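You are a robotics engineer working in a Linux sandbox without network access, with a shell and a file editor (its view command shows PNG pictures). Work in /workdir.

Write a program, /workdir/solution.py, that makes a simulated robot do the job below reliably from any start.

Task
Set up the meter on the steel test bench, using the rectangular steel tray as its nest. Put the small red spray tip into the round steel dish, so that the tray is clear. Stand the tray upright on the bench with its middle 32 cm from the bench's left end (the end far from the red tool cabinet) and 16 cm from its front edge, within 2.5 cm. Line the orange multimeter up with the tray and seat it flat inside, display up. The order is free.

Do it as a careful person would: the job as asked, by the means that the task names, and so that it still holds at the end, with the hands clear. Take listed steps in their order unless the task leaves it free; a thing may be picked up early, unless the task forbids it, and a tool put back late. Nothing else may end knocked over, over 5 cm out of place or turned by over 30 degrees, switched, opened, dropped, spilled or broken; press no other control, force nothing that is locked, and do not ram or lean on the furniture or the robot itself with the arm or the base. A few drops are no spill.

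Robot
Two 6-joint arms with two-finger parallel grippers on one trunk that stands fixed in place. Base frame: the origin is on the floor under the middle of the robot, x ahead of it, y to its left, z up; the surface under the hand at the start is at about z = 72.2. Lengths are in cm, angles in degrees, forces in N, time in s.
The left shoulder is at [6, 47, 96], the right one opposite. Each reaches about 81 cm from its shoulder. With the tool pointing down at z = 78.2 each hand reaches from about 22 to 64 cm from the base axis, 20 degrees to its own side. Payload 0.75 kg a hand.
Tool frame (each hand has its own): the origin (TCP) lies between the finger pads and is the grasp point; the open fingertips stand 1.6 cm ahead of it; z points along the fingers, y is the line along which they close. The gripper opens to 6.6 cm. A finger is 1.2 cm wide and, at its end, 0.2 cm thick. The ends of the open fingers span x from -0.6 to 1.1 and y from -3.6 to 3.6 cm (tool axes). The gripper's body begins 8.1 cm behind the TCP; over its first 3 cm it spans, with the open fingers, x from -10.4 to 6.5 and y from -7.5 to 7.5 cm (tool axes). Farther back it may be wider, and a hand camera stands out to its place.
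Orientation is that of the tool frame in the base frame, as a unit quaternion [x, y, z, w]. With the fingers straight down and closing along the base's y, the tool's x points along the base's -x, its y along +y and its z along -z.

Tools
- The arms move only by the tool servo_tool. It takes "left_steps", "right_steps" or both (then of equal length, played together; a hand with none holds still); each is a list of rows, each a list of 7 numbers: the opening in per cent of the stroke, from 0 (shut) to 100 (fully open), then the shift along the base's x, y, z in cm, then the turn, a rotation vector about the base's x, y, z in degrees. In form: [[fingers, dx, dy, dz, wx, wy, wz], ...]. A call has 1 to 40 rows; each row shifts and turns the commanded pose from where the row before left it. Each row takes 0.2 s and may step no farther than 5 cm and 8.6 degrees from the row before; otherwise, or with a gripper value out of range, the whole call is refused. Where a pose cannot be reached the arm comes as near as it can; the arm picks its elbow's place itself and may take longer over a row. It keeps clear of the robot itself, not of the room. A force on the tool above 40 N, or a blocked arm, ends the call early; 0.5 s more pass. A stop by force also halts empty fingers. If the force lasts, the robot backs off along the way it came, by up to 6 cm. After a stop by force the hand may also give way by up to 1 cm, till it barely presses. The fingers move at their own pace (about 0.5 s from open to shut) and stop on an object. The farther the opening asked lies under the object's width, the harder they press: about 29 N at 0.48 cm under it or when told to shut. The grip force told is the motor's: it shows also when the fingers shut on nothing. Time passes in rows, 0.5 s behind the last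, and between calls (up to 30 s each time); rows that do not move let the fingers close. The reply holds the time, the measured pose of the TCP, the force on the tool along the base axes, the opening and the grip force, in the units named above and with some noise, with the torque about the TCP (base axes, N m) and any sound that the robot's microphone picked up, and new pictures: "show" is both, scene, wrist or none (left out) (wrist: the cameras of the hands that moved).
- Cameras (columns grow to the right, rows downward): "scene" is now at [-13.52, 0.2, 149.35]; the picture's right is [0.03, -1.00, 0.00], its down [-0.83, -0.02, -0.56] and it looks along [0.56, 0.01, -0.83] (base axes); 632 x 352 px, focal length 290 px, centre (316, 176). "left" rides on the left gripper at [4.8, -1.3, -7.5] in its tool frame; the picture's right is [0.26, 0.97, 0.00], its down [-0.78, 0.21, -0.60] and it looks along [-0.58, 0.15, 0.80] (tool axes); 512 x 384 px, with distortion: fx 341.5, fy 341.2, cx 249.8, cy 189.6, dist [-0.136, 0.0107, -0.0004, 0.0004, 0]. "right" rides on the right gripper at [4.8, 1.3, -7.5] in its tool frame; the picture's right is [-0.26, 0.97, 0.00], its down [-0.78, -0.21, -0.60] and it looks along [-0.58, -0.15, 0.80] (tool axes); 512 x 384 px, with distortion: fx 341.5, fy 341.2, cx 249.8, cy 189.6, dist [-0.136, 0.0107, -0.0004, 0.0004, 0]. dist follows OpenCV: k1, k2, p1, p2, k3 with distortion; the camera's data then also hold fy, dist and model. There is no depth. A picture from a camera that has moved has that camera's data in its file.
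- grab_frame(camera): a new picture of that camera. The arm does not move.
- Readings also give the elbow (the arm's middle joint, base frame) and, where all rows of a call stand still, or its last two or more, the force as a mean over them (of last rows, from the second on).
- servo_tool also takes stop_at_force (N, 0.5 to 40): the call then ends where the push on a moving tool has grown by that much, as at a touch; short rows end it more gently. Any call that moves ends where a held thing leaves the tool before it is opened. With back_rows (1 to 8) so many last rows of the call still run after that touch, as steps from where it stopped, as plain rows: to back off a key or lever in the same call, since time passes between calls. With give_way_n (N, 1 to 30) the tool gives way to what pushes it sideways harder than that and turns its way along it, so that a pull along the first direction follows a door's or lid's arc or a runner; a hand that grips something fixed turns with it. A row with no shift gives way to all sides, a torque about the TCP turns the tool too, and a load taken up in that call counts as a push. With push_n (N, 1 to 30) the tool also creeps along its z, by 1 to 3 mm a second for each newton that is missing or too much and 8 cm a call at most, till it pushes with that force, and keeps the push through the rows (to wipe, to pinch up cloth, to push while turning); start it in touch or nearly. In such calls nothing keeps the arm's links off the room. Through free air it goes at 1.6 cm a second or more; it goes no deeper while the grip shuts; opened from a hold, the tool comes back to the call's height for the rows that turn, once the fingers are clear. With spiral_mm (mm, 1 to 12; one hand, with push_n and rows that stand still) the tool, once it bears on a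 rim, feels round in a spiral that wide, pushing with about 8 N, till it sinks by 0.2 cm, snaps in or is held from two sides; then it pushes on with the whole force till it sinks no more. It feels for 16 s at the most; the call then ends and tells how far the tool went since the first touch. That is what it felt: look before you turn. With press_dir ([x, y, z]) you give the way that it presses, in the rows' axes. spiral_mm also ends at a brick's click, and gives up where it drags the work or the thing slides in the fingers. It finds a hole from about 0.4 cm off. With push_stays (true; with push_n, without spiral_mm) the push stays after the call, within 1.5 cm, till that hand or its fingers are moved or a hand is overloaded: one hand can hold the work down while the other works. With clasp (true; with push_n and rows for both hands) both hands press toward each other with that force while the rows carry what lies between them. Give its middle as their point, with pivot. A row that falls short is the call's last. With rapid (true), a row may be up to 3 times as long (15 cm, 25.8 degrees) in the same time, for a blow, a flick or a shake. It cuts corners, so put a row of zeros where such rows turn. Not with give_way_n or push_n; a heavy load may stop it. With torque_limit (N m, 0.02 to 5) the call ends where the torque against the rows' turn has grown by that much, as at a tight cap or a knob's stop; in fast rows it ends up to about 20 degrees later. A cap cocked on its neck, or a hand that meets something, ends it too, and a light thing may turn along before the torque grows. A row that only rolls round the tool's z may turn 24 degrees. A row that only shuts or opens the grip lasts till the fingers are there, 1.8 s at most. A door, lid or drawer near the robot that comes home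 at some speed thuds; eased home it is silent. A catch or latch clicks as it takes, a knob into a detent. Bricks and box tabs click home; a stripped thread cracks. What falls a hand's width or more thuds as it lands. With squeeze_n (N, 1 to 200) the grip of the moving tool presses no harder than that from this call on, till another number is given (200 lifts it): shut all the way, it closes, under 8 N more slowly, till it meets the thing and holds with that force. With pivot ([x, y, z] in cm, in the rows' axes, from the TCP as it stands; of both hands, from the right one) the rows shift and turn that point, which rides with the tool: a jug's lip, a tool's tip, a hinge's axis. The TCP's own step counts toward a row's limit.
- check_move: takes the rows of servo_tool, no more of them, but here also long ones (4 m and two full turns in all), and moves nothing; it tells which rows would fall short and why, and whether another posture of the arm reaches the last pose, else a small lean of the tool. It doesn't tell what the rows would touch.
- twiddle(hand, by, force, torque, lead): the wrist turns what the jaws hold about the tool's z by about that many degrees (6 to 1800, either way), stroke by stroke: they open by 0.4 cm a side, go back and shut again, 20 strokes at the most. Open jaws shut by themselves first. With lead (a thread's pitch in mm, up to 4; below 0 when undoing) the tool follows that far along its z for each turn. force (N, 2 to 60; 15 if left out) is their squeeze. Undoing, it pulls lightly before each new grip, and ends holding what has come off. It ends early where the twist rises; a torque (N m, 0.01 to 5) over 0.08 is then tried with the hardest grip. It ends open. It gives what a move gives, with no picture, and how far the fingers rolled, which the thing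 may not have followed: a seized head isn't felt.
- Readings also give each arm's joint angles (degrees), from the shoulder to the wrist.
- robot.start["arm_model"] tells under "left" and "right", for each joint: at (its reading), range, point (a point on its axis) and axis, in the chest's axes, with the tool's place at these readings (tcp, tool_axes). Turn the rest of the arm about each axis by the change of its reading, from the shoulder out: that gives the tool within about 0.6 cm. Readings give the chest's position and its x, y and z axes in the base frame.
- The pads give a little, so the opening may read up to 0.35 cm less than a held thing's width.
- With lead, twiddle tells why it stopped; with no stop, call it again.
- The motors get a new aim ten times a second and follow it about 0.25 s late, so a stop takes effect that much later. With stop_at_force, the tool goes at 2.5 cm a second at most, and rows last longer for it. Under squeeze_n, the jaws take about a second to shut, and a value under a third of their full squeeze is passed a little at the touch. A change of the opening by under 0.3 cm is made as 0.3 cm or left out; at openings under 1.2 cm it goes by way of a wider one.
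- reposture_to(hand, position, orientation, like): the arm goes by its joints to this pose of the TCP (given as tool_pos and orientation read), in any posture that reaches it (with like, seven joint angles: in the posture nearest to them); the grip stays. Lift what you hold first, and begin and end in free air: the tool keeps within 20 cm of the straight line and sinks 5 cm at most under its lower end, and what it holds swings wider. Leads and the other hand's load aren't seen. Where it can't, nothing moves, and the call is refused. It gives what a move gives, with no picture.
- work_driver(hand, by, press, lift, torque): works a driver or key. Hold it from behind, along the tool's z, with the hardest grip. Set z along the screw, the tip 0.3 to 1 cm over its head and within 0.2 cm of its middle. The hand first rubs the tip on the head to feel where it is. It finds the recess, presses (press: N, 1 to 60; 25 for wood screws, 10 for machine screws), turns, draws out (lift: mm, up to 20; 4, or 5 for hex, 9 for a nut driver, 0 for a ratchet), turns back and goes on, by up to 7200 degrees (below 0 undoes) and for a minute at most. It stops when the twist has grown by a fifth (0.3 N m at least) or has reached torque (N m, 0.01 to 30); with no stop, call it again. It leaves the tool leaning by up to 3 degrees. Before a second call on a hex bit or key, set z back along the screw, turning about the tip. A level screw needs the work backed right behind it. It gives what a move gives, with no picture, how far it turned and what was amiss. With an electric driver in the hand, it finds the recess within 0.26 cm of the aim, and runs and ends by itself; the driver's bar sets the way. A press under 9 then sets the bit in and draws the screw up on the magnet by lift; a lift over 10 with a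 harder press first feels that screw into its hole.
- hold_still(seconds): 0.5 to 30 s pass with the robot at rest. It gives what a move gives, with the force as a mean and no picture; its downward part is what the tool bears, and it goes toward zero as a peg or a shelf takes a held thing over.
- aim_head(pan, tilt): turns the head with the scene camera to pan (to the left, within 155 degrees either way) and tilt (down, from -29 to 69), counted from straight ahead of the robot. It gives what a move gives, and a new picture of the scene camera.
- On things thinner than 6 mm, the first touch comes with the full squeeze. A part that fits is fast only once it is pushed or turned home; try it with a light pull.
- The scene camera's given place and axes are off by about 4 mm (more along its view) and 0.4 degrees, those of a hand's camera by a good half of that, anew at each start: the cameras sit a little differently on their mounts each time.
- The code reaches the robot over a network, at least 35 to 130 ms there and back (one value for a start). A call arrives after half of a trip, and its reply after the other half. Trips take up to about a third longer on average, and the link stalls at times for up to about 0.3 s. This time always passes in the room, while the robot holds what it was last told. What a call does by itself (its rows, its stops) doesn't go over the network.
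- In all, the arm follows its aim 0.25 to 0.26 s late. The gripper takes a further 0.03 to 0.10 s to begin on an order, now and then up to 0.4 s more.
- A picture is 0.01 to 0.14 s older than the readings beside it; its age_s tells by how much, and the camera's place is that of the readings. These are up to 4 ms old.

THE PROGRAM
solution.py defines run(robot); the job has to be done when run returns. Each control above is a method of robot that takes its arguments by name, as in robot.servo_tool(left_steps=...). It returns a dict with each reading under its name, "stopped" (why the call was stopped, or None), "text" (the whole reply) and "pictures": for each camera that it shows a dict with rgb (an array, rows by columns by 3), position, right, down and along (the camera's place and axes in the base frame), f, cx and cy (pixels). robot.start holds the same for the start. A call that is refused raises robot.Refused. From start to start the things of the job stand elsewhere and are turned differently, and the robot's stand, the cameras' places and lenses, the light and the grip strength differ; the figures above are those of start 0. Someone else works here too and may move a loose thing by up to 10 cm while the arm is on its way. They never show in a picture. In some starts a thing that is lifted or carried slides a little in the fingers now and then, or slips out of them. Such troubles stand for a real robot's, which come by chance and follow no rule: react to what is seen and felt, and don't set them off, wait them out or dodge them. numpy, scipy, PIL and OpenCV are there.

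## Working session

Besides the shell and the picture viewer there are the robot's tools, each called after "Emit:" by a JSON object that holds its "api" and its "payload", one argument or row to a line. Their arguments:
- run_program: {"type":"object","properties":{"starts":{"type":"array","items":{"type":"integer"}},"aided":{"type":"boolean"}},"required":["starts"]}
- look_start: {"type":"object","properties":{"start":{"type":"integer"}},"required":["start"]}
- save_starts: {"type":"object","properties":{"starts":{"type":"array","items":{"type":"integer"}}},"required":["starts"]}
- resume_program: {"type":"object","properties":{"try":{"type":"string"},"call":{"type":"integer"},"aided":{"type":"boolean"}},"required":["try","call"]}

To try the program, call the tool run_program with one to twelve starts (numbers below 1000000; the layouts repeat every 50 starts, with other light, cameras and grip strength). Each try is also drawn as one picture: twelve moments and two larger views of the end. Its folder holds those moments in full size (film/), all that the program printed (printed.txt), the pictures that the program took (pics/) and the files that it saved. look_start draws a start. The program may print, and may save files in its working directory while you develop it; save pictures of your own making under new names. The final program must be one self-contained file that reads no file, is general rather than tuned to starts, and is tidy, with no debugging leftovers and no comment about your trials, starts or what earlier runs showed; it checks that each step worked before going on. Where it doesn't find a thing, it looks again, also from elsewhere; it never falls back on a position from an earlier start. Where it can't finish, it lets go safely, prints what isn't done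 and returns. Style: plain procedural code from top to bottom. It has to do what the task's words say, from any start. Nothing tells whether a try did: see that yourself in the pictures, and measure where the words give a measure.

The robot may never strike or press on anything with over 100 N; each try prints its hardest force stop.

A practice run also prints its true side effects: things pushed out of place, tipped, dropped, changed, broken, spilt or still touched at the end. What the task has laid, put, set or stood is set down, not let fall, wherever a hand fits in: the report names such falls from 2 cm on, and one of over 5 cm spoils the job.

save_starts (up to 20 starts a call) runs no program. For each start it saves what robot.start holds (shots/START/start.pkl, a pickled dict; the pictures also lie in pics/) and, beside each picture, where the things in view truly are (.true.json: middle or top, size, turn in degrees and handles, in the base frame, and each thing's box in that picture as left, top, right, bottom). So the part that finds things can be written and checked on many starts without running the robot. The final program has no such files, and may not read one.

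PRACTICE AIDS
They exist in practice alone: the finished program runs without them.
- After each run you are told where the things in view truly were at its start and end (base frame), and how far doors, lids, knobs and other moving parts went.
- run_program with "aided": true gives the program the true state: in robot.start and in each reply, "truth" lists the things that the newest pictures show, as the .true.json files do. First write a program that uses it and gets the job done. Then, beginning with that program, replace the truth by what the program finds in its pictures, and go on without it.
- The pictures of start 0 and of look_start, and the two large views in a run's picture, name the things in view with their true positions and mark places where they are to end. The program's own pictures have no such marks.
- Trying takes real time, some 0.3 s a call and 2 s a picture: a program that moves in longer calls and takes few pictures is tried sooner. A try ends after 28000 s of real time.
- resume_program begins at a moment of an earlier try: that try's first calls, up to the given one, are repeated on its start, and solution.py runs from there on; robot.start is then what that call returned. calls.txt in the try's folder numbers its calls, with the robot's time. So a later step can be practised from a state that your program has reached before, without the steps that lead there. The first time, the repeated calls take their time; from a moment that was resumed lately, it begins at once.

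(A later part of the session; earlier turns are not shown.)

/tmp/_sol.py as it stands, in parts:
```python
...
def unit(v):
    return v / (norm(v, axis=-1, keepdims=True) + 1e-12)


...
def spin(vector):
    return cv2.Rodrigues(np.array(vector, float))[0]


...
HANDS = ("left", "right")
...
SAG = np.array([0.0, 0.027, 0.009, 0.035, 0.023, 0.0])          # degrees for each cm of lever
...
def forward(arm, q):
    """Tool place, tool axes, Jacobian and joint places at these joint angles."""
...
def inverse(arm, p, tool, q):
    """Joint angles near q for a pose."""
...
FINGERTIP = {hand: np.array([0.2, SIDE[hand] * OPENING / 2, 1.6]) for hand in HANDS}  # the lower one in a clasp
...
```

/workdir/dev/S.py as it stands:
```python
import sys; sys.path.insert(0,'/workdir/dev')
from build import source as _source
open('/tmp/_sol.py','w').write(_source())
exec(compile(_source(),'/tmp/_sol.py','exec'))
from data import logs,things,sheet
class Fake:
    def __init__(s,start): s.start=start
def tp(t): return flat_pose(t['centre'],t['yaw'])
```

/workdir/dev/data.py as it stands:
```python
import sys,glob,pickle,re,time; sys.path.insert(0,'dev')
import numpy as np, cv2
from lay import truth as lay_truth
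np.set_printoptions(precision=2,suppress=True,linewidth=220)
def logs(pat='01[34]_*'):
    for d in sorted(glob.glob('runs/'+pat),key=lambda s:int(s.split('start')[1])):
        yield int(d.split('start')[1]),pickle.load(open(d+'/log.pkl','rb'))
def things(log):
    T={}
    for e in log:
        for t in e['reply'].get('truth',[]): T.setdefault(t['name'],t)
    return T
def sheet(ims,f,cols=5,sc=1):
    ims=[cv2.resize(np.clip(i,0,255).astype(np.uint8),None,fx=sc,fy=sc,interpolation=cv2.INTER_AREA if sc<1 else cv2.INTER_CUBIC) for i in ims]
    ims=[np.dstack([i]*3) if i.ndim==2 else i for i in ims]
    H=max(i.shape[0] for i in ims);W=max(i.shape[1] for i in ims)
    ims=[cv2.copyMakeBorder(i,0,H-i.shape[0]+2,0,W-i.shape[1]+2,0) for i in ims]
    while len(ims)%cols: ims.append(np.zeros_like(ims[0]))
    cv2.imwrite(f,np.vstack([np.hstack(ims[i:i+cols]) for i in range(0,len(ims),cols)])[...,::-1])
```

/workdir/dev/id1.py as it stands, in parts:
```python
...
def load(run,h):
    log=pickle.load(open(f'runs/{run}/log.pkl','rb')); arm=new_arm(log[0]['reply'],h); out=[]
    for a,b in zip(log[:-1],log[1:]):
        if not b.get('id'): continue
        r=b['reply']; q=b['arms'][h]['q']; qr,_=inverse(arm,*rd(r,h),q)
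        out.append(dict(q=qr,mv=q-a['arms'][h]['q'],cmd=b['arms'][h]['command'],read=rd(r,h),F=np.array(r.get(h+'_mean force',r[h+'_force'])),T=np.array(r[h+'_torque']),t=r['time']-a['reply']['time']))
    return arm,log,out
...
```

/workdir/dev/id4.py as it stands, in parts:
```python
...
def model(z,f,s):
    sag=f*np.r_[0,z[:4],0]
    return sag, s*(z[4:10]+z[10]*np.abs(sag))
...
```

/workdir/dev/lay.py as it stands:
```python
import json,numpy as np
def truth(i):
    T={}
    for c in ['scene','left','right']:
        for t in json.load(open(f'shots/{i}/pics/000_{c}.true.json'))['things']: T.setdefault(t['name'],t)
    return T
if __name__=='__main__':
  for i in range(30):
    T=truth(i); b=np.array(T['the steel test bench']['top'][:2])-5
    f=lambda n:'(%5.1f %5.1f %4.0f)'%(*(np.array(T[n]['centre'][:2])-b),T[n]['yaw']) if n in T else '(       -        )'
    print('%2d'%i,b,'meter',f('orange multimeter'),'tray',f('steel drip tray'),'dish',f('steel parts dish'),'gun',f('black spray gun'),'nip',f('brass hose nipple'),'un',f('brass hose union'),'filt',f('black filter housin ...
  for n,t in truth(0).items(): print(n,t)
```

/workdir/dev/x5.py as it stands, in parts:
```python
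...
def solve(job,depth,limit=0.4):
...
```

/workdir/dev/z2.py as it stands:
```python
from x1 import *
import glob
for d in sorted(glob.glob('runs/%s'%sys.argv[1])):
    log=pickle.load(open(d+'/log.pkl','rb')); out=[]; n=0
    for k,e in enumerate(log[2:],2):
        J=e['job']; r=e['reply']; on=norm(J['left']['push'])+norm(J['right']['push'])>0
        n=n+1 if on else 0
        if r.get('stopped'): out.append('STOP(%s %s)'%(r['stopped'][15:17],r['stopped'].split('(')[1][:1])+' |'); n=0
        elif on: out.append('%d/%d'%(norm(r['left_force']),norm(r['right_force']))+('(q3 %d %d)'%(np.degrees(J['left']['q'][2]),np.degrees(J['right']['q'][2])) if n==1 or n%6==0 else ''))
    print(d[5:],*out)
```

```bash
cd /workdir && export PYTHONPATH=dev && python3 dev/lay.py 2>&1 | head -40
```

```text
 0 [32. 10.] meter ( -4.6 -16.4    5) tray (  6.6  12.0  -90) dish ( 21.3  -7.2 -103) gun ( 19.9 -33.7  -80) nip (-10.0 -46.2  -50) un ( 10.6 -49.4 -110) filt ( 36.6 -28.3  -90)
 1 [47.  5.] meter ( -9.0 -18.0   77) tray (  0.0  15.5  -90) dish ( 20.1   9.0 -113) gun ( 13.3 -30.2  -80) nip (-10.0 -46.2  -50) un (  4.0 -45.9 -110) filt (       -        )
 2 [32. 10.] meter ( -3.9 -18.9   38) tray (  7.8  12.0  -90) dish ( 27.8  -3.0  -90) gun ( 21.1 -33.7  -80) nip (-10.0 -46.2  -50) un (       -        ) filt (       -        )
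 3 [37. 10.] meter (  1.1 -28.4  -27) tray (  7.5  12.0  -90) dish ( 27.5  -3.0  -90) gun ( 20.8 -33.7  -80) nip (-10.0 -46.2  -50) un ( 11.5 -49.4 -110) filt (       -        )
 4 [37.  5.] meter ( -5.4 -24.6  150) tray (  5.2  12.0  -90) dish ( 20.3 -11.0  -80) gun ( 18.5 -33.7  -80) nip (-10.0 -46.2  -50) un (  9.2 -49.4 -110) filt (       -        )
 5 [37.  5.] meter ( -5.8 -27.1 -180) tray ( -2.6  12.0  -90) dish ( 21.9   0.2  108) gun ( 10.7 -33.7  -80) nip (-10.0 -46.2  -50) un (  1.4 -49.4 -110) filt ( 27.4 -28.3  -90)
 6 [32.  5.] meter ( -0.4 -25.8  -36) tray (  8.6  12.0  -90) dish ( 28.6  -3.0  -90) gun (       -        ) nip (       -        ) un (       -        ) filt (       -        )
 7 [37. 15.] meter ( -6.6 -18.6   16) tray (  7.8  12.0  -90) dish ( 27.8  -3.0  -90) gun ( 21.1 -33.7  -80) nip (-10.0 -46.2  -50) un ( 11.8 -49.4 -110) filt (       -        )
 8 [37.  5.] meter ( -8.0 -18.1   91) tray ( -2.4  12.0  -90) dish ( 19.4 -12.0   85) gun ( 10.9 -33.7  -80) nip (-10.0 -46.2  -50) un (  1.6 -49.4 -110) filt ( 27.6 -28.3  -90)
 9 [42.  5.] meter ( -8.3 -23.1  -53) tray (  0.0  15.7  -90) dish ( 20.6   9.0  160) gun ( 13.3 -30.0  -80) nip (-10.0 -46.2  -50) un (  4.0 -45.6 -110) filt (       -        )
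10 [32. 10.] meter (  8.3 -18.0  -90) tray (  8.3  12.0  -90) dish (       -        ) gun (       -        ) nip (       -        ) un (       -        ) filt (       -        )
11 [37.  5.] meter ( -7.5 -22.2  154) tray (  3.8  12.0  -90) dish ( 23.8  -3.0  -90) gun ( 17.1 -33.7  -80) nip (-10.0 -46.2  -50) un (  7.8 -49.4 -110) filt ( 33.8 -28.3  -90)
12 [37.  5.] meter ( -5.7 -31.7 -158) tray (  0.0   8.0  -90) dish ( 21.1  -3.9    2) gun ( 13.3 -37.6  -80) nip (-10.0 -46.2  -50) un (       -        ) filt (       -        )
13 [37. 10.] meter ( -6.0 -22.3   78) tray (  3.2  12.0  -90) dish ( 19.3  -5.7  105) gun ( 16.5 -33.7  -80) nip (-10.0 -46.2  -50) un (  7.2 -49.4 -110) filt ( 33.2 -28.3  -90)
14 [37. 10.] meter ( -6.7 -23.5 -150) tray (  0.0   7.8  -90) dish ( 20.0  -1.0 -160) gun ( 13.3 -37.9  -80) nip (-10.0 -46.2  -50) un (  4.0 -53.6 -110) filt ( 30.0 -32.6  -90)
15 [37. 10.] meter ( -6.8 -20.9   67) tray (  0.0  16.3  -90) dish ( 21.0   0.3   54) gun ( 13.3 -29.4  -80) nip (       -        ) un (       -        ) filt (       -        )
16 [37. 10.] meter ( -4.8 -18.9   12) tray (  0.0   7.2  -90) dish ( 18.1 -14.9   87) gun ( 13.3 -38.5  -80) nip (-10.0 -46.2  -50) un (  4.0 -54.2 -110) filt ( 30.0 -33.1  -90)
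17 [32.  5.] meter ( -3.8 -18.2 -176) tray (  0.0  16.5  -90) dish ( 20.0   6.5    2) gun (       -        ) nip (       -        ) un (       -        ) filt (       -        )
18 [42.  5.] meter ( -7.6 -20.3  -89) tray (  0.0  15.5  -90) dish ( 21.6   3.9   -4) gun ( 13.3 -30.1  -80) nip (-10.0 -46.2  -50) un (  4.0 -45.8 -110) filt (       -        )
19 [37.  5.] meter ( -4.3 -22.3 -164) tray (  0.0  15.9  -90) dish ( 20.5  -4.2   61) gun ( 13.3 -29.8  -80) nip (-10.0 -46.2  -50) un (  4.0 -45.5 -110) filt ( 30.0 -24.5  -90)
20 [37.  5.] meter ( -6.3 -14.9  -88) tray (  0.0  15.0  -90) dish ( 19.1  -7.6  -13) gun (       -        ) nip (       -        ) un (       -        ) filt (       -        )
21 [37.  5.] meter ( -9.5 -26.0   94) tray (  0.0   8.1  -90) dish ( 19.0   4.1  -77) gun ( 13.3 -37.6  -80) nip (-10.0 -46.2  -50) un (  4.0 -53.3 -110) filt ( 30.0 -32.2  -90)
22 [37. 15.] meter ( -5.4 -24.9 -133) tray (  5.7  12.0  -90) dish ( 25.7  -3.0  -90) gun ( 19.0 -33.7  -80) nip (-10.0 -46.2  -50) un (  9.7 -49.4 -110) filt ( 35.7 -28.3  -90)
23 [37. 10.] meter ( -4.8 -21.9 -128) tray (  4.3  12.0  -90) dish ( 19.1  -5.2 -170) gun ( 17.6 -33.7  -80) nip (-10.0 -46.2  -50) un (  8.3 -49.4 -110) filt ( 34.3 -28.3  -90)
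24 [42.  5.] meter ( -4.1 -14.9   88) tray (  0.0   8.5  -90) dish ( 20.1  -1.1   77) gun (       -        ) nip (-10.0 -46.2  -50) un (       -        ) filt (       -        )
25 [37. 10.] meter ( -6.6 -15.3   84) tray (  0.0  16.1  -90) dish ( 21.3  -0.1    7) gun ( 13.3 -29.5  -80) nip (-10.0 -46.2  -50) un (  4.0 -45.2 -110) filt ( 30.0 -24.2  -90)
26 [37.  5.] meter ( -3.8 -23.1    3) tray (  0.0   8.3  -90) dish ( 20.0 -13.5 -156) gun ( 13.3 -37.4  -80) nip (-10.0 -46.2  -50) un (       -        ) filt (       -        )
27 [37. 10.] meter ( -6.0 -25.5 -113) tray (  3.2  12.0  -90) dish ( 20.6  -5.6  -21) gun (       -        ) nip (-10.0 -46.2  -50) un (       -        ) filt (       -        )
28 [42.  5.] meter ( -6.2 -21.1  173) tray (  0.0  16.2  -90) dish ( 20.9   7.7 -102) gun ( 13.3 -29.5  -80) nip (-10.0 -46.2  -50) un (  4.0 -45.2 -110) filt ( 30.0 -24.2  -90)
29 [37.  5.] meter ( -1.3 -18.7 -159) tray (  5.2  12.0  -90) dish ( 22.0  -6.4 -167) gun (       -        ) nip (       -        ) un (       -        ) filt (       -        )
red spray tip {'name': 'red spray tip', 'centre': [38.6, 22.0, 74.0], 'size': [2.8, 2.8, 2.9], 'yaw': -90.0, 'tilt': 0, 'foot_top_z': [72.6, 75.5], 'box': [248, 167, 257, 177]}
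parts dish {'name': 'parts dish', 'top': [53.3, 2.8, 73.6], 'size': [9.4, 9.4], 'yaw': -103.0}
steel drip tray {'name': 'steel drip tray', 'centre': [38.6, 22.0, 73.9], 'size': [13.0, 18.0, 3.5], 'yaw': -90.0, 'tilt': 0, 'foot_top_z': [72.2, 75.7], 'box': [226, 146, 275, 198]}
the steel test bench {'name': 'the steel test bench', 'top': [37.0, 15.0, 72.2], 'size': [40.0, 32.0], 'yaw': -90.0}
orange multimeter {'name': 'orange multimeter', 'centre': [27.4, -6.4, 75.0], 'size': [9.8, 16.0, 5.6], 'yaw': 5.0, 'tilt': 0, 'foot_top_z': [72.2, 77.8], 'box': [314, 187, 371, 220]}
drip tray {'name': 'drip tray', 'top': [38.6, 22.0, 72.6], 'size': [12.4, 17.4], 'yaw': -90.0}
steel parts dish {'name': 'steel parts dish', 'centre': [53.3, 2.8, 74.3], 'size': [15.0, 14.6, 4.2], 'yaw': -103.0, 'tilt': 0, 'foot_top_z': [72.2, 76.4], 'box': [291, 117, 336, 153]}
black spray gun {'name': 'black spray gun', 'centre': [51.9, -23.7, 73.8], 'size': [22.3, 14.9, 3.2], 'yaw': -80.0, 'tilt': 0, 'foot_top_z': [72.2, 75.4], 'box': [355, 122, 428, 158]}
brass hose nipple {'name': 'brass hose nipple', 'centre': [22.0, -36.2, 73.9], 'size': [3.5, 3.0, 3.5], 'yaw': -50.0, 'tilt': 0, 'foot_top_z': [72.2, 75.7], 'box': [440, 218, 453, 223]}
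black filter housing {'name': 'black filter housing', 'centre': [68.6, -18.3, 76.6], 'size': [10.6, 8.2, 8.8], 'yaw': -90.0, 'tilt': 0, 'foot_top_z': [72.2, 80.9], 'box': [361, 92, 389, 116]}
```

```bash
cd /workdir && python3 dev/z2.py '02*' | cut -c1-700; python3 dev/z1.py
```

```text
020_start0
020_start13 36/26(q3 84 134) 20/20 19/19 13/19 18/25 17/26(q3 99 122) 17/27 18/28 17/27 17/30 19/30 19/30(q3 117 85) 24/12 26/33
020_start2
020_start22 33/24(q3 95 117) 19/20 13/17 15/19 14/17 16/26(q3 102 112) 15/25 16/25 16/26 15/28 15/30 18/31(q3 125 75) 13/28 29/32
020_start26
020_start7 39/32(q3 91 115) 22/21 20/19 18/20 17/19 18/27(q3 97 110) 17/27 17/29 17/29 17/30 18/30 16/34(q3 122 67) 18/25 22/11 23/39
023_start0 37/29(q3 73 121) 21/20 31/21 STOP(4  l) | 31/26(q3 77 118) 38/28(q3 79 114) 23/24 STOP(2  l) | 14/9(q3 76 114) 37/23(q3 79 113) 20/23 15/20 STOP(4  l) | 30/19(q3 84 112) 36/26(q3 81 112) 21/26 34/24 STOP(4  l) | 32/19(q3 82 112) 37/24(q3 81 113) 17/23 35/23 STOP(5  l) | 32/18(q3 83 113) 36/22(q3 81 114) 17/23 33/22 32/13 STOP(4  l) |
023_start1 STOP(4  l) | STOP(3  l) | STOP(3  l) | STOP(3  l) | STOP(3  l) | STOP(4  l) | STOP(3  l) | STOP(3  l) |
023_start12 35/23(q3 71 129) 16/19 17/17 STOP(4  l) | 24/15(q3 72 129) 37/25(q3 71 129) 19/22 26/21 STOP(4  l) | 34/15(q3 72 128) 36/24(q3 70 129) 18/20 18/18 STOP(4  l) | 24/16(q3 71 128) 36/22(q3 69 129) 18/24 15/20 STOP(3  l) | 24/17(q3 71 129) 33/19(q3 70 129) 16/18 17/11 STOP(4  l) | 29/16(q3 71 129)
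023_start17 STOP(3  l) | 37/25(q3 66 120) 17/21 18/17 STOP(4  l) | 29/18(q3 68 119) 33/26(q3 63 120) 18/19 33/22 STOP(4  l) | 35/15(q3 65 120) 39/29(q3 65 121) 16/19 17/24 STOP(4  l) | 37/14(q3 66 121)
023_start2 33/25(q3 92 123) 19/21 28/21 19/19 16/15 17/26(q3 100 120) 16/27 17/28 17/29 18/29 17/30 20/20(q3 127 93) 22/20 29/35
023_start26 STOP(4  l) | STOP(3  l) | STOP(3  l) | STOP(4  l) | STOP(3  l) | STOP(3  l) | STOP(3  l) |
023_start3 STOP(3  l) | STOP(3  l) | STOP(3  l) | STOP(3  l) | STOP(3  l) | STOP(3  l) | STOP(3  l) | STOP(3  l) | STOP(3  l) |
023_start4 STOP(25 r) | STOP(25 r) | STOP(25 r) | STOP(25 r) | STOP(5  r) | STOP(3  r) | STOP(25 r) | STOP(25 r) | STOP(25 r) | STOP(3  r) | STOP(3  r) |
023_start5 33/25(q3 80 135) 19/24 13/23 STOP(4  l) | 30/16(q3 82 135) 35/20(q3 80 135) 18/22 32/21 25/17 STOP(4  l) | 21/12(q3 82 136) 36/26(q3 80 136) 12/22 25/20 31/16 STOP(3  l) | 21/10(q3 82 138) 33/24(q3 81 138) 13/22 27/21 STOP(4  l) | 29/15(q3 83 138) 39/28(q3 81 139) 18/27 31/25 STOP(5  l) | 28/14(q3 83 140) 37/28(q3 81 140) 20/22 16/19 STOP(4  l) | 19/12(q3 83 140)
023_start6 STOP(3  l) | 37/25(q3 69 128) 20/21 34/24 STOP(6  l) | 32/14(q3 71 129) 38/27(q3 67 129) 13/21 34/21 STOP(5  l) | 33/16(q3 69 129) STOP(3  l) | STOP(3  l) | STOP(3  l) | STOP(3  l) | STOP(3  l) |
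346
inv rms 2.32 of 7.93 [ 0.22  0.82  2.17  0.09  0.43  0.13  1.46 -1.36 -0.39  2.65  0.46  0.42 -0.35 -1.71]
pos rms 3.09 of 7.93 [ -0.21   0.12   2.58  -0.05   1.38 318.22   1.5    1.39  -4.76   2.76   0.43   0.43  -0.44  -0.78]
dls 0.02 0.03 rms 2.50 of 7.93 [ 0.17  1.24  1.83 -0.07  0.   -0.1   1.25  2.05 -6.11  8.39  0.64  0.68 -2.56 -7.02]
dls 0.02 0.10 rms 2.29 of 7.93 [ 0.2   0.99  1.96 -0.06  0.36  0.18  1.32  0.1  -0.51  3.82  0.39  0.12 -1.33 -3.63]
dls 0.02 1.00 rms 2.31 of 7.93 [ 0.22  0.84  2.09  0.13  0.42  0.14  1.46 -0.89 -0.61  2.8   0.45  0.38 -0.48 -1.92]
dls 0.05 0.03 rms 2.94 of 7.93 [-0.07  0.19  2.52 -0.06  1.16  0.37  1.7   1.56 -3.31  2.69  0.46 -0.05  1.66 -1.15]
dls 0.05 0.10 rms 2.32 of 7.93 [  0.18   1.08   1.57  -0.03   0.13   0.12   1.39   2.97  -7.09  12.69   0.55   0.3   -5.82 -11.71]
dls 0.05 1.00 rms 2.28 of 7.93 [ 0.22  0.96  1.74  0.33  0.38  0.16  1.46  1.26 -1.8   3.62  0.4   0.18 -1.06 -2.85]
dls 0.10 0.03 rms 2.97 of 7.93 [-0.09 -0.29  2.72 -0.06  1.76  2.25  2.09  2.9  -1.96  1.9   0.45 -0.08  2.34 -0.26]
dls 0.10 0.10 rms 2.73 of 7.93 [ 0.08  1.62  1.9  -0.12 -0.22 -0.29  1.53  4.74 -3.89  4.13  0.68  0.61  0.6  -3.04]
dls 0.10 1.00 rms 2.32 of 7.93 [ 0.25  1.32  0.97  0.92  0.26  0.24  1.51  6.59 -5.8   6.71  0.3  -0.21 -2.63 -5.18]
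rot rms 0.20 of 0.29 [-0.02 -0.52 -0.58  0.07  0.66  0.17  0.34  1.89  1.41 -0.55  0.06 -0.42  0.31  0.09]
```

```bash
cd /workdir && cat > dev/z3.py <<'EOF'
from x1 import *
for d in sys.argv[1:]:
    log=pickle.load(open('runs/%s/log.pkl'%d,'rb')); print(d); first=None
    for k,e in enumerate(log[2:],2):
        J=e['job']; r=e['reply']; on=norm(J['left']['push'])+norm(J['right']['push'])>0
        if on and first is None: first=k
        if first and k<first+16 and (on or r.get('stopped')):
            print(k,*['%s F%s q%s s%s b%s tip%s'%(h[0],np.round(r[h+'_force']).astype(int),np.degrees(J[h]['q']).round(1),J[h]['slack'].round().astype(int),J[h]['bias'][[1,2,4]].round(1),(J[h]['p']+J[h]['R']@FINGERTIP[h]).round(1)) for h in HANDS[:1]],np.round(r['right_force']).astype(int),r.get('stopped') or '')
            if r.get('stopped'): break
EOF
python3 dev/z3.py 023_start0 023_start5 023_start12 023_start3 023_start2
```

```text
023_start0
63 l F[-16  31  14] q[48.7 53.1 73.3 71.2 39.9 -7.8] s[ 1  1 -1 -1 -1  1] b[ 0.1  0.1 -0.1] tip[38.5 -6.1 75.6] [-16 -22  12] 
64 l F[ 15   1 -15] q[48.8 52.9 73.4 70.  40.  -7.2] s[ 1 -1  1 -1 -1  1] b[ 0.1  0.1 -0.1] tip[38.5 -6.  75.6] [ -1 -17 -10] 
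65 l F[ 23 -10 -20] q[49.4 51.7 76.3 73.1 38.6 -8.9] s[ 1 -1  1  1 -1 -1] b[-0.2  0.1 -0.2] tip[37.6 -5.9 75.6] [-12 -17   5] 
66 l F[ 1 -2  1] q[49.5 51.4 76.6 71.9 39.  -7.5] s[ 1 -1  1 -1  1  1] b[-0.6  0.2 -0.1] tip[37.2 -5.7 75.5] [-2 -2  5] stopped in row 4 (left hand): the force on the tool passed its limit at 40 N (the readings are from after the stop); the commanded pose is now the measured one
023_start5
63 l F[-11  28  14] q[ 58.9  50.   80.   81.2  28.  -16.1] s[ 1  1 -1 -1 -1  1] b[-0.2  0.2 -0.3] tip[ 30.2 -10.8  75.9] [ -9 -19  13] 
64 l F[ -1  17 -10] q[ 58.8  49.5  79.   78.9  27.8 -13.6] s[ 1 -1 -1 -1  0  1] b[-0.2  0.2 -0.3] tip[ 30.6 -11.1  76.7] [  9 -11 -20] 
65 l F[ 1 13  3] q[ 58.5  49.7  79.1  77.7  28.6 -12.8] s[ 0  1  1 -1  1 -1] b[-0.2  0.6 -0.2] tip[ 30.6 -10.7  76.3] [ 11 -13 -16] 
66 l F[-4  4  1] q[59.1 49.6 79.6 74.6 28.7 -8.3] s[ 1 -1  1 -1  1  1] b[-0.2  0.8 -0.4] tip[ 29.6 -10.3  75.7] [0 0 5] stopped in row 4 (left hand): the force on the tool passed its limit at 40 N (the readings are from after the stop); the commanded pose is now the measured one
023_start12
68 l F[-13  30  13] q[56.5 53.4 71.4 73.2 27.3 -2.3] s[ 1  1 -1 -1 -1  1] b[-0.   0.2 -0.2] tip[ 35.  -12.3  75.9] [-13 -16  12] 
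69 l F[  2   7 -14] q[56.3 53.4 71.2 72.  27.7 -1.1] s[ 0 -1 -1 -1  1  1] b[-0.   0.2 -0.2] tip[ 35.  -12.1  76. ] [ 11  -8 -15] 
70 l F[  1  10 -14] q[56.1 53.3 70.6 71.2 28.2 -0. ] s[-1 -1 -1 -1  1  1] b[-0.2  0.2 -0.2] tip[ 35.3 -12.2  76.4] [ 12 -10  -8] 
71 l F[-2  3  0] q[56.3 53.3 71.2 70.  28.3  1.5] s[-1 -1  1 -1  1  1] b[-0.1  0.4 -0.2] tip[ 34.8 -11.9  75.8] [-4 -2  6] stopped in row 4 (left hand): the force on the tool passed its limit at 40 N (the readings are from after the stop); the commanded pose is now the measured one
023_start3
39 l F[-1  2  2] q[ 58.4  44.9  92.2  94.1  26.4 -32.6] s[ 1  1 -1 -1 -1  1] b[-0.2  0.2 -0.4] tip[30.8 -5.7 75.7] [ 2 -1 -1] stopped in row 3 (left hand): the force on the tool passed its limit at 40 N (the readings are from after the stop); the commanded pose is now the measured one
023_start2
47 l F[-13  28  14] q[ 52.1  44.7  92.2  94.5  30.5 -35. ] s[ 1  1 -1  0 -1  1] b[-0.4  0.6 -0.5] tip[33.9 -3.5 75.7] [-11 -18  12] 
48 l F[ 11  -2 -16] q[ 52.1  44.1  92.2  93.1  30.6 -33.8] s[ 0 -1  1 -1  1  1] b[-0.4  0.6 -0.5] tip[33.9 -3.5 76.1] [ 13 -10 -14] 
49 l F[-11  26   2] q[ 51.6  44.1  92.   92.4  31.1 -33.3] s[-1  1 -1 -1  1  1] b[-0.4  0.7 -0.4] tip[34.2 -3.4 76.3] [ 14 -10 -13] 
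50 l F[ 11  -3 -15] q[ 51.6  42.   92.3  88.1  31.4 -28.6] s[-1 -1  1 -1  1  1] b[-0.3  0.6 -0.4] tip[34.1 -3.3 77.8] [ 12  -6 -13] 
51 l F[  8   4 -14] q[ 51.8  39.4  92.6  84.   31.1 -23.7] s[ 1 -1  1 -1 -1  1] b[-0.4  0.6 -0.5] tip[33.9 -3.3 79.8] [  9  -4 -12] 
52 l F[ 11  -2 -13] q[ 49.2  35.3 100.6  90.5  32.8 -32.9] s[-1 -1  1  1  1 -1] b[-0.4  0.5 -0.5] tip[33.7 -0.  80.1] [ -9 -25   4] 
53 l F[ 11  -1 -13] q[ 46.5  32.1 107.4  94.3  34.3 -39.7] s[-1 -1  1  1  1 -1] b[-0.3  0.5 -0.6] tip[33.6  3.3 79.9] [ -9 -26   6] 
54 l F[ 10  -1 -14] q[ 43.6  29.2 113.4  96.5  36.7 -45.1] s[-1 -1  1  1  1 -1] b[-0.3  0.4 -0.4] tip[33.2  6.4 79.9] [ -9 -26   4] 
55 l F[ 10   3 -14] q[ 39.9  26.6 119.   97.   39.4 -49.2] s[-1 -1  1  1  1 -1] b[-0.2  0.4 -0.3] tip[33.   9.7 79.9] [ -9 -28   5] 
56 l F[  9   3 -16] q[ 35.9  24.4 123.8  96.2  41.9 -53.2] s[-1 -1  1 -1  1 -1] b[-0.3  0.4 -0.3] tip[32.8 13.  79.8] [ -9 -28   5] 
57 l F[  9   4 -14] q[ 31.4  22.  128.5  95.   44.6 -56.5] s[-1 -1  1 -1  1 -1] b[-0.4  0.4 -0.4] tip[32.4 16.2 79.9] [ -8 -29   5] 
58 l F[-10  17   4] q[ 31.5  22.  127.8  95.6  44.1 -56.7] s[ 0  1 -1  1 -1 -1] b[-0.3  0.4 -0.5] tip[33.  15.9 80.2] [ 14   6 -13] 
59 l F[-9 19  8] q[ 31.9  25.8 127.3  99.1  44.8 -61.1] s[ 0  1 -1  1  1 -1] b[-0.2  0.4 -0.4] tip[32.9 15.6 78.3] [ -3 -19   5] 
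60 l F[-15  22  15] q[ 31.4  29.6 126.8 101.4  45.5 -64.8] s[-1  1 -1  1  1 -1] b[-0.2  0.5 -0.5] tip[32.8 15.9 76.2] [-11 -31  13] 
```

```bash
cd /workdir && cat > dev/z4.py <<'EOF'
from x1 import *
import glob
R=[]
for d in sorted(glob.glob('runs/0[12]*')):
    try: log=pickle.load(open(d+'/log.pkl','rb'))
    except Exception as ex: continue
    for k,e in enumerate(log[2:],2):
        try: r=e['reply']; J=e['job']
        except Exception: break
        for h in HANDS:
            if 'push' in J[h] and norm(J[h]['push'])==0 and not r.get('stopped'):
                R.append((norm(r[h+'_force']),d[5:],k,h,r[h+'_joint angles'][3],r[h+'_force']))
R.sort(key=lambda x:-x[0])
for r in R[:25]: print(r)
q=np.array([r[4] for r in R]); f=np.array([r[0] for r in R])
for a in range(40,140,10):
    m=(q>=a)&(q<a+10)
    if m.any(): print(a,m.sum(),np.percentile(f[m],[50,90,99,100]))
EOF
python3 dev/z4.py; grep -n -i -E "hardest|force" runs/023_start*/printed.txt | head -20; sed -n 60,70p runs/023_start0/calls.txt | cut -c1-400
```

```text
(np.float64(39.76065894826191), '023_start4', 24, 'right', 110.0, [1.9, 1.1, 39.7])
(np.float64(39.28091139472199), '023_start4', 51, 'right', 109.8, [5.3, -1.3, 38.9])
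(np.float64(38.37994267843557), '023_start4', 50, 'right', 109.7, [4.6, -0.5, 38.1])
(np.float64(38.22525343277661), '023_start4', 57, 'right', 110.4, [3.9, -1.4, 38.0])
(np.float64(37.965510664285816), '023_start4', 58, 'right', 110.4, [3.5, -2.8, 37.7])
(np.float64(37.68355078810912), '023_start3', 30, 'left', 33.0, [-30.2, 22.0, 4.9])
(np.float64(36.92776733028955), '023_start4', 32, 'right', 109.9, [1.3, 0.6, 36.9])
(np.float64(36.51383299518143), '023_start3', 29, 'left', 36.0, [-29.4, 21.3, 3.9])
(np.float64(36.40068680670737), '023_start4', 31, 'right', 109.9, [4.6, 0.8, 36.1])
(np.float64(36.08836377559947), '020_start2', 85, 'right', 30.5, [-26.7, -23.8, 4.8])
(np.float64(35.877987680470596), '023_start1', 37, 'left', 41.8, [-31.9, 15.9, 4.1])
(np.float64(34.08650759464806), '023_start1', 38, 'left', 39.6, [-29.8, 14.9, 7.2])
(np.float64(32.698165086132896), '020_start2', 90, 'right', 33.1, [-23.8, -21.2, 7.3])
(np.float64(32.651186808445416), '020_start2', 72, 'right', 33.0, [-24.4, -20.7, 6.5])
(np.float64(32.374990347488904), '020_start2', 55, 'right', 34.4, [-24.2, -20.5, 6.5])
(np.float64(31.51031577118833), '023_start3', 32, 'left', 59.1, [24.5, -18.3, -7.6])
(np.float64(31.416556144810016), '020_start2', 84, 'right', 34.2, [-23.0, -20.6, 5.8])
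(np.float64(30.45160094313598), '023_start1', 40, 'left', 60.9, [26.3, -13.1, -8.0])
(np.float64(30.411346566701052), '017_start26', 45, 'left', 60.4, [8.1, -28.2, -8.0])
(np.float64(30.206952842019664), '023_start12', 58, 'left', 49.4, [-23.4, 18.7, 3.9])
(np.float64(30.021658848238214), '020_start26', 68, 'left', 68.7, [-9.2, 28.5, -2.1])
(np.float64(29.77801202229591), '020_start26', 89, 'left', 69.6, [-8.4, 28.4, -3.1])
(np.float64(29.627520989782454), '019_start13', 26, 'left', 82.3, [-7.7, 28.5, -2.5])
(np.float64(29.008274681545608), '023_start3', 98, 'left', 77.6, [-8.6, 27.6, -2.4])
(np.float64(28.879923822614217), '023_start1', 102, 'left', 64.3, [16.3, -20.6, -12.0])
40 5 [28.76 33.61 35.65 35.88]
50 21 [19.89 27.8  30.89 31.51]
60 106 [22.2  27.58 30.39 30.45]
70 243 [20.35 24.39 27.87 29.01]
80 292 [16.19 21.86 27.27 29.63]
90 210 [14.75 19.48 21.49 28.57]
100 258 [12.29 16.26 36.63 39.28]
110 1968 [ 6.51 12.39 17.02 39.76]
120 232 [12.33 16.49 17.49 18.19]
130 164 [12.15 16.08 16.97 17.88]
60 178.8 s servo_tool
61 180.5 s servo_tool
62 181.9 s servo_tool
63 183.3 s servo_tool
64 184.4 s servo_tool
65 185.6 s servo_tool
66 186.9 s servo_tool
67 188.1 s servo_tool
68 189.2 s servo_tool
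69 190.8 s servo_tool
70 194.8 s servo_tool
```

```bash
cd /workdir && cat dev/ex10.py; cat dev/build.py; cat dev/S.py | head -30; grep -n -E "^   #5[5-9]|^   #6[0-9]|hold|carry" runs/023_start0/dev.txt | head -30
```

```text
def work(robot):
    job = new_job(robot)
    print(survey(job), {k: job[k] for k in ("goal", "meter", "tray", "dish", "tip")}, dev_truth(job))
    pickle.dump({k: v for k, v in job.items() if k != "robot"}, open("job.pkl", "wb"))
import sys,re,glob
def source(dev=True,extra=None):
    s=''.join(open(f).read() for f in sorted(glob.glob('/workdir/src/[a-d]_*.py')))
    if extra: s+=open(extra).read()
    if not dev: s=''.join(l for l in s.splitlines(True) if '# DEV' not in l)
    return s
if __name__=='__main__':
    a=sys.argv[1:]
    s=source('final' not in a,next((x for x in a if x.endswith('.py')),None))
    compile(s,'solution.py','exec'); open('/workdir/solution.py','w').write(s); print(len(s.splitlines()),'lines')
import sys; sys.path.insert(0,'/workdir/dev')
from build import source as _source
open('/tmp/_sol.py','w').write(_source())
exec(compile(_source(),'/tmp/_sol.py','exec'))
from data import logs,things,sheet
class Fake:
    def __init__(s,start): s.start=start
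def tp(t): return flat_pose(t['centre'],t['yaw'])
108:   #56 l [ 0.07 -0.19  0.13] [-2. 37.  3.] F25
111:   #57 l [-0.08  0.3  -0.02] [-2. 90. 12.] F13
117:   carry_meter [0.11] {'left': np.float64(-94.81013469658023), 'right': np.float64(90.18986530341977)}
118:   #59 l [-0.23 -0.06  0.27] [-3. 66.  7.] F24 r [-0.06  0.09 -0.24] [-3. 66.  5.] F13
121:   #60 l [-0.15 -0.14 -0.49] [66. 43. -4.] F7 r [-0.02 -0.19 -0.21] [ 82.  46. -45.] F6
124:   #61 l [-0.17 -0.08 -0.26] [70. 40. -8.] F19 r [ 0.05 -0.25 -0.1 ] [ 90.  45. -54.] F14
127:   #62 l [-0.06 -0.08  0.05] [71. 40. -9.] F20 r [ 0.09 -0.03  0.14] [ 93.  45. -57.] F13
128:   #63 l [ 0.09  0.05 -0.28] [71. 40. -8.] F37 r [-0.08  0.06 -0.23] [ 93.  44. -55.] F29
129:   hold [  -0.03   -0.08    3.35 -178.99   -0.     -0.  ] width 9.95 [ 37.56 -10.94  72.2   77.36   0.     0.  ] tip(52.4 4.6 75.0 -77 0) tray(31.9 10.1 73.9 -90 0) meter(37.4 -11.1 75.0 78 0)
130:   #64 l [ 0.08 -0.14  0.57] [70. 40. -7.] F21 r [-0.65 -0.1  -0.66] [ 91.  44. -53.] F20
131:   carry [0.3  0.14 0.04 4.34 0.   0.  ] width 9.93 tip(52.4 4.6 75.0 -77 0) tray(31.9 10.1 73.9 -90 0) meter(37.8 -11.0 75.6 82 8)
132:   #65 l [-0.27 -0.2   0.6 ] [73. 39. -9.] F31 r [ 0.04 -0.28 -0.03] [ 90.  45. -52.] F21
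133:   carry [ 0.08  0.25 -0.28 -1.53  0.    0.  ] width 9.85 tip(52.4 4.6 75.0 -77 0) tray(31.9 10.1 73.9 -90 0) meter(37.5 -10.9 75.3 89 4)
135:   carry [-0.08  0.31 -1.42  2.58  0.    0.  ] width 9.97 tip(52.4 4.6 75.0 -77 0) tray(31.9 10.1 73.9 -90 0) meter(37.5 -10.7 75.0 91 0)
136:   #67 l [0.28 0.28 0.55] [ 74.  38. -10.] F31 r [ 0.27 -0.8  -0.72] [ 90.  45. -51.] F26
137:   carry [-0.29  0.29  0.08  1.06  0.    0.  ] width 8.81 tip(52.4 4.6 75.0 -77 0) tray(31.9 10.1 73.9 -90 0) meter(37.4 -10.9 75.0 93 0)
138:   #68 l [ 0.02 -0.04  0.5 ] [ 75.  38. -10.] F23 r [ 0.22 -0.2   0.33] [ 89.  45. -51.] F16
139:   #69 l [0.14 0.01 0.56] [70. 40. -5.] F21 r [0.26 0.01 0.65] [ 79.  48. -40.] F16
147:   carry_meter [0.08] {'left': np.float64(-89.78397673941186), 'right': np.float64(95.21602326058814)}
159:   hold [   0.15   -0.01    3.43 -179.28   -0.     -0.  ] width 9.82 [ 37.73 -10.77  72.2   92.81   0.     0.  ] tip(52.4 4.6 75.0 -77 0) tray(31.9 10.1 73.9 -90 0) meter(37.6 -10.8 75.0 93 0)
161:   carry [ 0.19 -0.14  0.1  -1.44  0.    0.  ] width 9.80 tip(52.4 4.6 75.0 -77 0) tray(31.9 10.1 73.9 -90 0) meter(37.8 -10.9 75.7 92 5)
163:   carry [ 0.3  -0.27  0.15 -0.24  0.    0.  ] width 9.88 tip(52.4 4.6 75.0 -77 0) tray(31.9 10.1 73.9 -90 0) meter(38.0 -11.1 75.0 91 0)
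165:   carry [-0.49 -0.18  0.71  3.57  0.    0.  ] width 7.93 tip(52.4 4.6 75.0 -77 0) tray(31.9 10.1 73.9 -90 0) meter(37.8 -10.3 75.0 90 0)
175:   carry_meter [0.08] {'left': np.float64(-89.83841149413922), 'right': np.float64(95.16158850586078)}
187:   hold [  -0.05   -0.07    3.33 -176.85   -0.     -0.  ] width 9.88 [ 38.16 -10.06  72.2   89.68   0.     0.  ] tip(52.4 4.6 75.0 -77 0) tray(31.9 10.1 73.9 -90 0) meter(38.0 -10.2 75.0 90 0)
189:   carry [-0.03  0.04 -0.08  0.72  0.    0.  ] width 9.88 tip(52.4 4.6 75.0 -77 0) tray(31.9 10.1 73.9 -90 0) meter(38.0 -10.2 75.5 91 1)
191:   carry [ 0.03 -0.05  0.06  0.76  0.    0.  ] width 9.89 tip(52.4 4.6 75.0 -77 0) tray(31.9 10.1 73.9 -90 0) meter(38.1 -10.3 75.7 91 1)
193:   carry [-0.58  0.65 -0.79  4.05  0.    0.  ] width 10.02 tip(52.4 4.6 75.0 -77 0) tray(31.9 10.1 73.9 -90 0) meter(37.7 -9.8 75.1 96 1)
195:   carry [-0.51  0.67  0.25  1.08  0.    0.  ] width 7.73 tip(52.4 4.6 75.0 -77 0) tray(31.9 10.1 73.9 -90 0) meter(37.6 -10.4 75.0 98 0)
205:   carry_meter [0.08] {'left': np.float64(-89.81852034110555), 'right': np.float64(95.18147965889445)}
```

```bash
cd /workdir && cat > dev/z5.py <<'EOF'
from x1 import *
def show(e,h):
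    arm=e['job'][h]; r=e['reply']; p,tool,jac,pts=forward(arm,arm['q']); J=jac.copy(); J[:3]/=100
    w=np.r_[r[h+'_force'],r[h+'_torque']]; tau=-J.T@w
    qc=inverse(arm,*arm['command'],arm['q'])
    return '%s F%s tau%s lead%s s%s'%(h[0],np.round(w[:3]).astype(int),tau.round(1),(np.degrees(qc-arm['q'])-SAG*jac[2]).round(1),arm['slack'].round().astype(int))
if __name__=='__main__':
  for a in sys.argv[1:]:
    run,i,j,h=a.split(':'); log=pickle.load(open('runs/%s/log.pkl'%run,'rb')); print(run)
    for k in range(int(i),int(j)+1): print(k,show(log[k],h),'STOP' if log[k]['reply'].get('stopped') else '')
    arm=log[int(j)]['job'][h]; jac=forward(arm,arm['q'])[2].copy(); jac[:3]/=100; print(np.linalg.inv(jac.T)[:3].round(1))
EOF
python3 dev/z5.py 023_start0:60:66:left 023_start12:66:71:left 023_start2:45:54:left 023_start3:35:39:left
```

```text
023_start0
60 l F[ 3 -4  5] tau[ 0.2  3.5  3.  -0.8  0.2  0. ] lead[ 0.2  1.3  0.7  0.5 -1.  -0.7] s[-1  1  1  1 -1 -1] 
61 l F[-12  14   6] tau[-2.2  0.9 -3.6  0.8 -3.   0. ] lead[ 0.2  1.4 -0.3  0.6 -0.3 -0.9] s[ 1  1 -1  1 -1 -1] 
62 l F[-12  14   7] tau[-2.1  1.  -3.5  0.8 -2.9  0. ] lead[ 0.2  1.3 -0.3  0.4 -0.3 -0.8] s[ 1  1 -1  1 -1 -1] 
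63 l F[-16  31  14] tau[ 1.3  2.1 -6.1  1.6 -3.8 -0.2] lead[ 1.3  1.4 -0.8  0.1 -0.4 -0. ] s[ 1  1 -1 -1 -1  1] 
64 l F[ 15   1 -15] tau[ 8.8 -8.  -2.7  1.5  3.9 -0.2] lead[ 2.6 -3.  -0.   1.1 -0.3  0.7] s[ 1 -1  1 -1 -1  1] 
65 l F[ 23 -10 -20] tau[ 9.1 -8.7 -0.2  0.9  5.2 -0. ] lead[ 2.1 -3.6  0.1  1.1 -0.3 -0.2] s[ 1 -1  1  1 -1 -1] 
66 l F[ 1 -2  1] tau[-0.2  1.1  1.1 -0.2 -0.1  0.1] lead[ 1.9 -5.7  0.1 -1.   0.4  1.5] s[ 1 -1  1 -1  1  1] STOP
[[-1.5  1.8 -4.  -3.   1.8  2.6]
 [-1.3 -2.2  4.6  2.5  0.2 -4.2]
 [-0.  -2.2  0.5 -2.   0.5  2.5]]
023_start12
66 l F[-7 11  6] tau[-1.3  2.1 -1.6  0.3 -1.7  0.1] lead[ 0.4  1.1 -0.2 -0.3 -0.5  0. ] s[ 1  1 -1  1 -1 -1] 
67 l F[-10  17   8] tau[-0.8  2.2 -2.8  0.4 -2.1 -0. ] lead[ 0.2  1.2 -0.2  0.2 -0.4 -0.4] s[ 1  1 -1 -1 -1  1] 
68 l F[-13  30  13] tau[ 0.9  2.9 -5.   0.8 -2.6 -0.2] lead[ 0.8  1.5 -0.4  1.6 -0.2 -1.6] s[ 1  1 -1 -1 -1  1] 
69 l F[  2   7 -14] tau[  3.8 -10.4  -7.1   1.7   1.    0.1] lead[ 1.3 -3.2 -1.1  1.   0.  -0.2] s[ 0 -1 -1 -1  1  1] 
70 l F[  1  10 -14] tau[  3.6 -10.5  -7.7   1.7   0.5  -0.1] lead[ 1.1 -2.9 -0.8  1.5 -0.1 -0.9] s[-1 -1 -1 -1  1  1] 
71 l F[-2  3  0] tau[-0.7 -0.5 -1.   0.2 -0.5  0. ] lead[ 1.  -5.   0.  -0.8  0.4  1.5] s[-1 -1  1 -1  1  1] STOP
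[[-1.6  1.7 -3.7 -3.4  1.9  2.9]
 [-1.1 -2.6  5.5  5.  -0.2 -6.4]
 [-0.  -2.1  0.5 -2.9  0.6  3.3]]
023_start2
45 l F[-8 11  8] tau[-1.2  2.5 -2.   0.5 -1.6  0.1] lead[ 0.2  0.8  0.3  1.2 -0.6 -1.4] s[ 1  1 -1  1 -1 -1] 
46 l F[-8 11  8] tau[-1.3  2.2 -2.1  0.6 -1.7  0.1] lead[ 0.3  0.7  0.2  0.9 -0.9 -1. ] s[ 1  1 -1  1 -1 -1] 
47 l F[-13  28  14] tau[ 0.9  2.3 -6.3  1.3 -1.7 -0.2] lead[ 0.7  1.2 -0.5  1.3 -0.2 -1.6] s[ 1  1 -1  0 -1  1] 
48 l F[ 11  -2 -16] tau[ 5.5 -8.3 -2.8  0.5  3.8 -0.1] lead[ 1.2 -3.2  0.3  1.2  0.5 -0.7] s[ 0 -1  1 -1  1  1] 
49 l F[-11  26   2] tau[ 1.9 -3.6 -9.   1.9 -0.1 -0.1] lead[ 1.  -0.5 -0.9  1.1  0.4 -0.5] s[-1  1 -1 -1  1  1] 
50 l F[ 11  -3 -15] tau[ 5.2 -7.9 -2.4  0.6  3.4 -0.1] lead[ 1.1 -3.2  0.4  1.6  0.  -0.9] s[-1 -1  1 -1  1  1] 
51 l F[  8   4 -14] tau[ 4.8 -8.5 -4.8  1.1  2.2 -0.2] lead[ 1.4 -2.9  0.1  1.7 -0.4 -1.1] s[ 1 -1  1 -1 -1  1] 
52 l F[ 11  -2 -13] tau[ 5.  -6.4 -1.7  0.7  3.5  0.1] lead[ 0.9 -2.7  0.3  1.9  0.1 -0.9] s[-1 -1  1  1  1 -1] 
53 l F[ 11  -1 -13] tau[ 4.9 -6.  -1.6  0.6  3.6  0.1] lead[ 0.9 -2.5  0.1  1.6  0.7 -0.6] s[-1 -1  1  1  1 -1] 
54 l F[ 10  -1 -14] tau[ 4.3 -6.1 -1.5  0.5  3.7  0.1] lead[ 0.7 -2.4  0.2  1.5  0.9 -0.7] s[-1 -1  1  1  1 -1] 
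[[-1.8  1.5 -3.1 -3.7  0.9  2.9]
 [-1.9 -1.4  2.9  0.4  1.3 -2.3]
 [-0.  -2.7  0.1 -3.5 -0.3  4.3]]
023_start3
35 l F[-5 19 -2] tau[ 0.9 -1.3 -5.7 -0.  -3.3 -0.1] lead[ 0.1  0.7 -0.1  0.1  0.1 -0.2] s[ 1  1 -1  0  1 -1] 
36 l F[ 1 -4  5] tau[-0.   3.3  3.1 -0.5  0.1  0.1] lead[ 0.   1.1  0.2 -0.5 -0.1  0.3] s[-1  1  1  1 -1 -1] 
37 l F[-7 12  8] tau[-0.7  2.3 -2.4  0.5 -0.8  0.1] lead[ 0.2  1.  -0.2  0.7 -0.  -0.9] s[ 1  1 -1  1  1 -1] 
38 l F[-7 13  7] tau[-0.9  1.5 -2.9  0.6 -1.4  0. ] lead[ 0.4  0.9 -0.2  0.2 -0.9 -0.3] s[ 1  1 -1  1 -1 -1] 
39 l F[-1  2  2] tau[ 0.2  0.9 -0.   0.1  0.3  0.1] lead[ 0.9  1.2 -1.   0.8 -0.9 -1. ] s[ 1  1 -1 -1 -1  1] STOP
[[-1.9  1.2 -2.6 -4.5  1.2  3.5]
 [-1.1 -1.9  4.3  3.8  0.9 -5.2]
 [ 0.  -2.4  0.5 -3.8 -0.1  4.2]]
```

```bash
cd /workdir && cat > dev/z6.py <<'EOF'
from x1 import *
import glob
R=[]
def jac7(model,chest,axesC,ang,p):
    pts=chest+np.array(model['point'])@axesC; ax=unit(np.array(model['axis'])@axesC)
    turn,shift,A,P=np.eye(3),np.zeros(3),[],[]
    for a,pt,an in zip(ax,pts,np.radians(np.array(ang)-model['at'])):
        A.append(turn@a); P.append(turn@pt+shift); st=spin(A[-1]*an); turn,shift=st@turn,st@(shift-P[-1])+P[-1]
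    A,P=np.array(A),np.array(P)
    return np.vstack([np.cross(A,p-P).T/100,A.T])
for n,d in enumerate(sorted(glob.glob('runs/02[03]_*')+glob.glob('runs/01[479]_*'))):
    try: log=pickle.load(open(d+'/log.pkl','rb'))
    except Exception: continue
    st=log[0]['reply']
    if 'arm_model' not in st: continue
    for k,e in enumerate(log[2:],2):
        for h in HANDS:
            arm=e['job'][h]; r=e['reply']; prev=log[k-1]['job'][h]
            if 'slack' not in arm or r.get('stopped') or log[k-1]['reply'].get('stopped') or norm(arm['push'])>0 or norm(prev['push'])>0 or arm['width']<6 or norm(arm['p']-prev['p'])<1.2 or (np.abs(arm['slack'][:5])<1).any() or d.endswith('023_start4'): continue
            p,tool,jac,pts=forward(arm,arm['q'])
            J7=jac7(st['arm_model'][h],np.array(st['chest position']),np.array(st['chest axes']),r[h+'_joint angles'],np.array(r[h+'_tool_pos']))
            R.append(dict(run=d[5:]+h[0],J7=J7,s=arm['slack'].copy(),w=np.r_[r[h+'_force'],r[h+'_torque']],G=SAG*jac[2],q=np.degrees(arm['q']),dq=np.degrees(arm['q']-prev['q'])))
print(len(R)); pickle.dump(R,open('/tmp/R7.pkl','wb')); print(st['arm_model']['left'])
EOF
python3 dev/z6.py; cat > dev/z7.py <<'EOF'
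import pickle,numpy as np
np.set_printoptions(precision=2,suppress=True,linewidth=200)
R=pickle.load(open('/tmp/R7.pkl','rb'))
R=[r for r in R if (np.abs(r['dq'][[1,2,4]])>1.0).all()]; print(len(R))
J7=np.array([r['J7'] for r in R]); S=np.array([r['s'] for r in R]); W=np.array([r['w'] for r in R]); G=np.array([r['G'] for r in R])
ix=[0,1,3,4,5,6]
def design(M): return np.concatenate([M*S[:,None,:],(M*(S*np.abs(G))[:,None,:])[:,:,1:5],(M*G[:,None,:])[:,:,1:5]],-1)
def fit(name,M,rows=slice(0,3)):
    X=design(M)[:,rows].reshape(-1,14); y=W[:,rows].ravel(); c=np.linalg.lstsq(X,y,rcond=None)[0]
    t=(design(M)[:,3:]@c-W[:,3:]).std()
    print(name,'rms %.2f of %.2f  torque %.2f of %.2f'%(np.std(X@c-y),np.std(y),t,W[:,3:].std()),c)
for nm,J in (('6',J7[:,:,ix]),('7',J7)):
  T=J.transpose(0,2,1)
  for lam in (0.001,0.02,0.05,0.1,0.15):
    for L in (0.1,0.3,1):
        s=np.array([1,1,1,L,L,L]); A=T*s
        M=-s[:,None]*np.linalg.solve(A.transpose(0,2,1)@A+lam**2*np.eye(6),A.transpose(0,2,1))
        fit('%s dls %.2f %.2f'%(nm,lam,L),M if nm=='6' else M[:,:,ix])
EOF
python3 dev/z7.py
```

```text
Traceback (most recent call last):
  File "/workdir/dev/z6.py", line 18, in <module>
    arm=e['job'][h]; r=e['reply']; prev=log[k-1]['job'][h]
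        ~^^^^^^^
KeyError: 'job'
Traceback (most recent call last):
  File "/workdir/dev/z7.py", line 3, in <module>
    R=pickle.load(open('/tmp/R7.pkl','rb'))
                  ~~~~^^^^^^^^^^^^^^^^^^^^
FileNotFoundError: [Errno 2] No such file or directory: '/tmp/R7.pkl'
```

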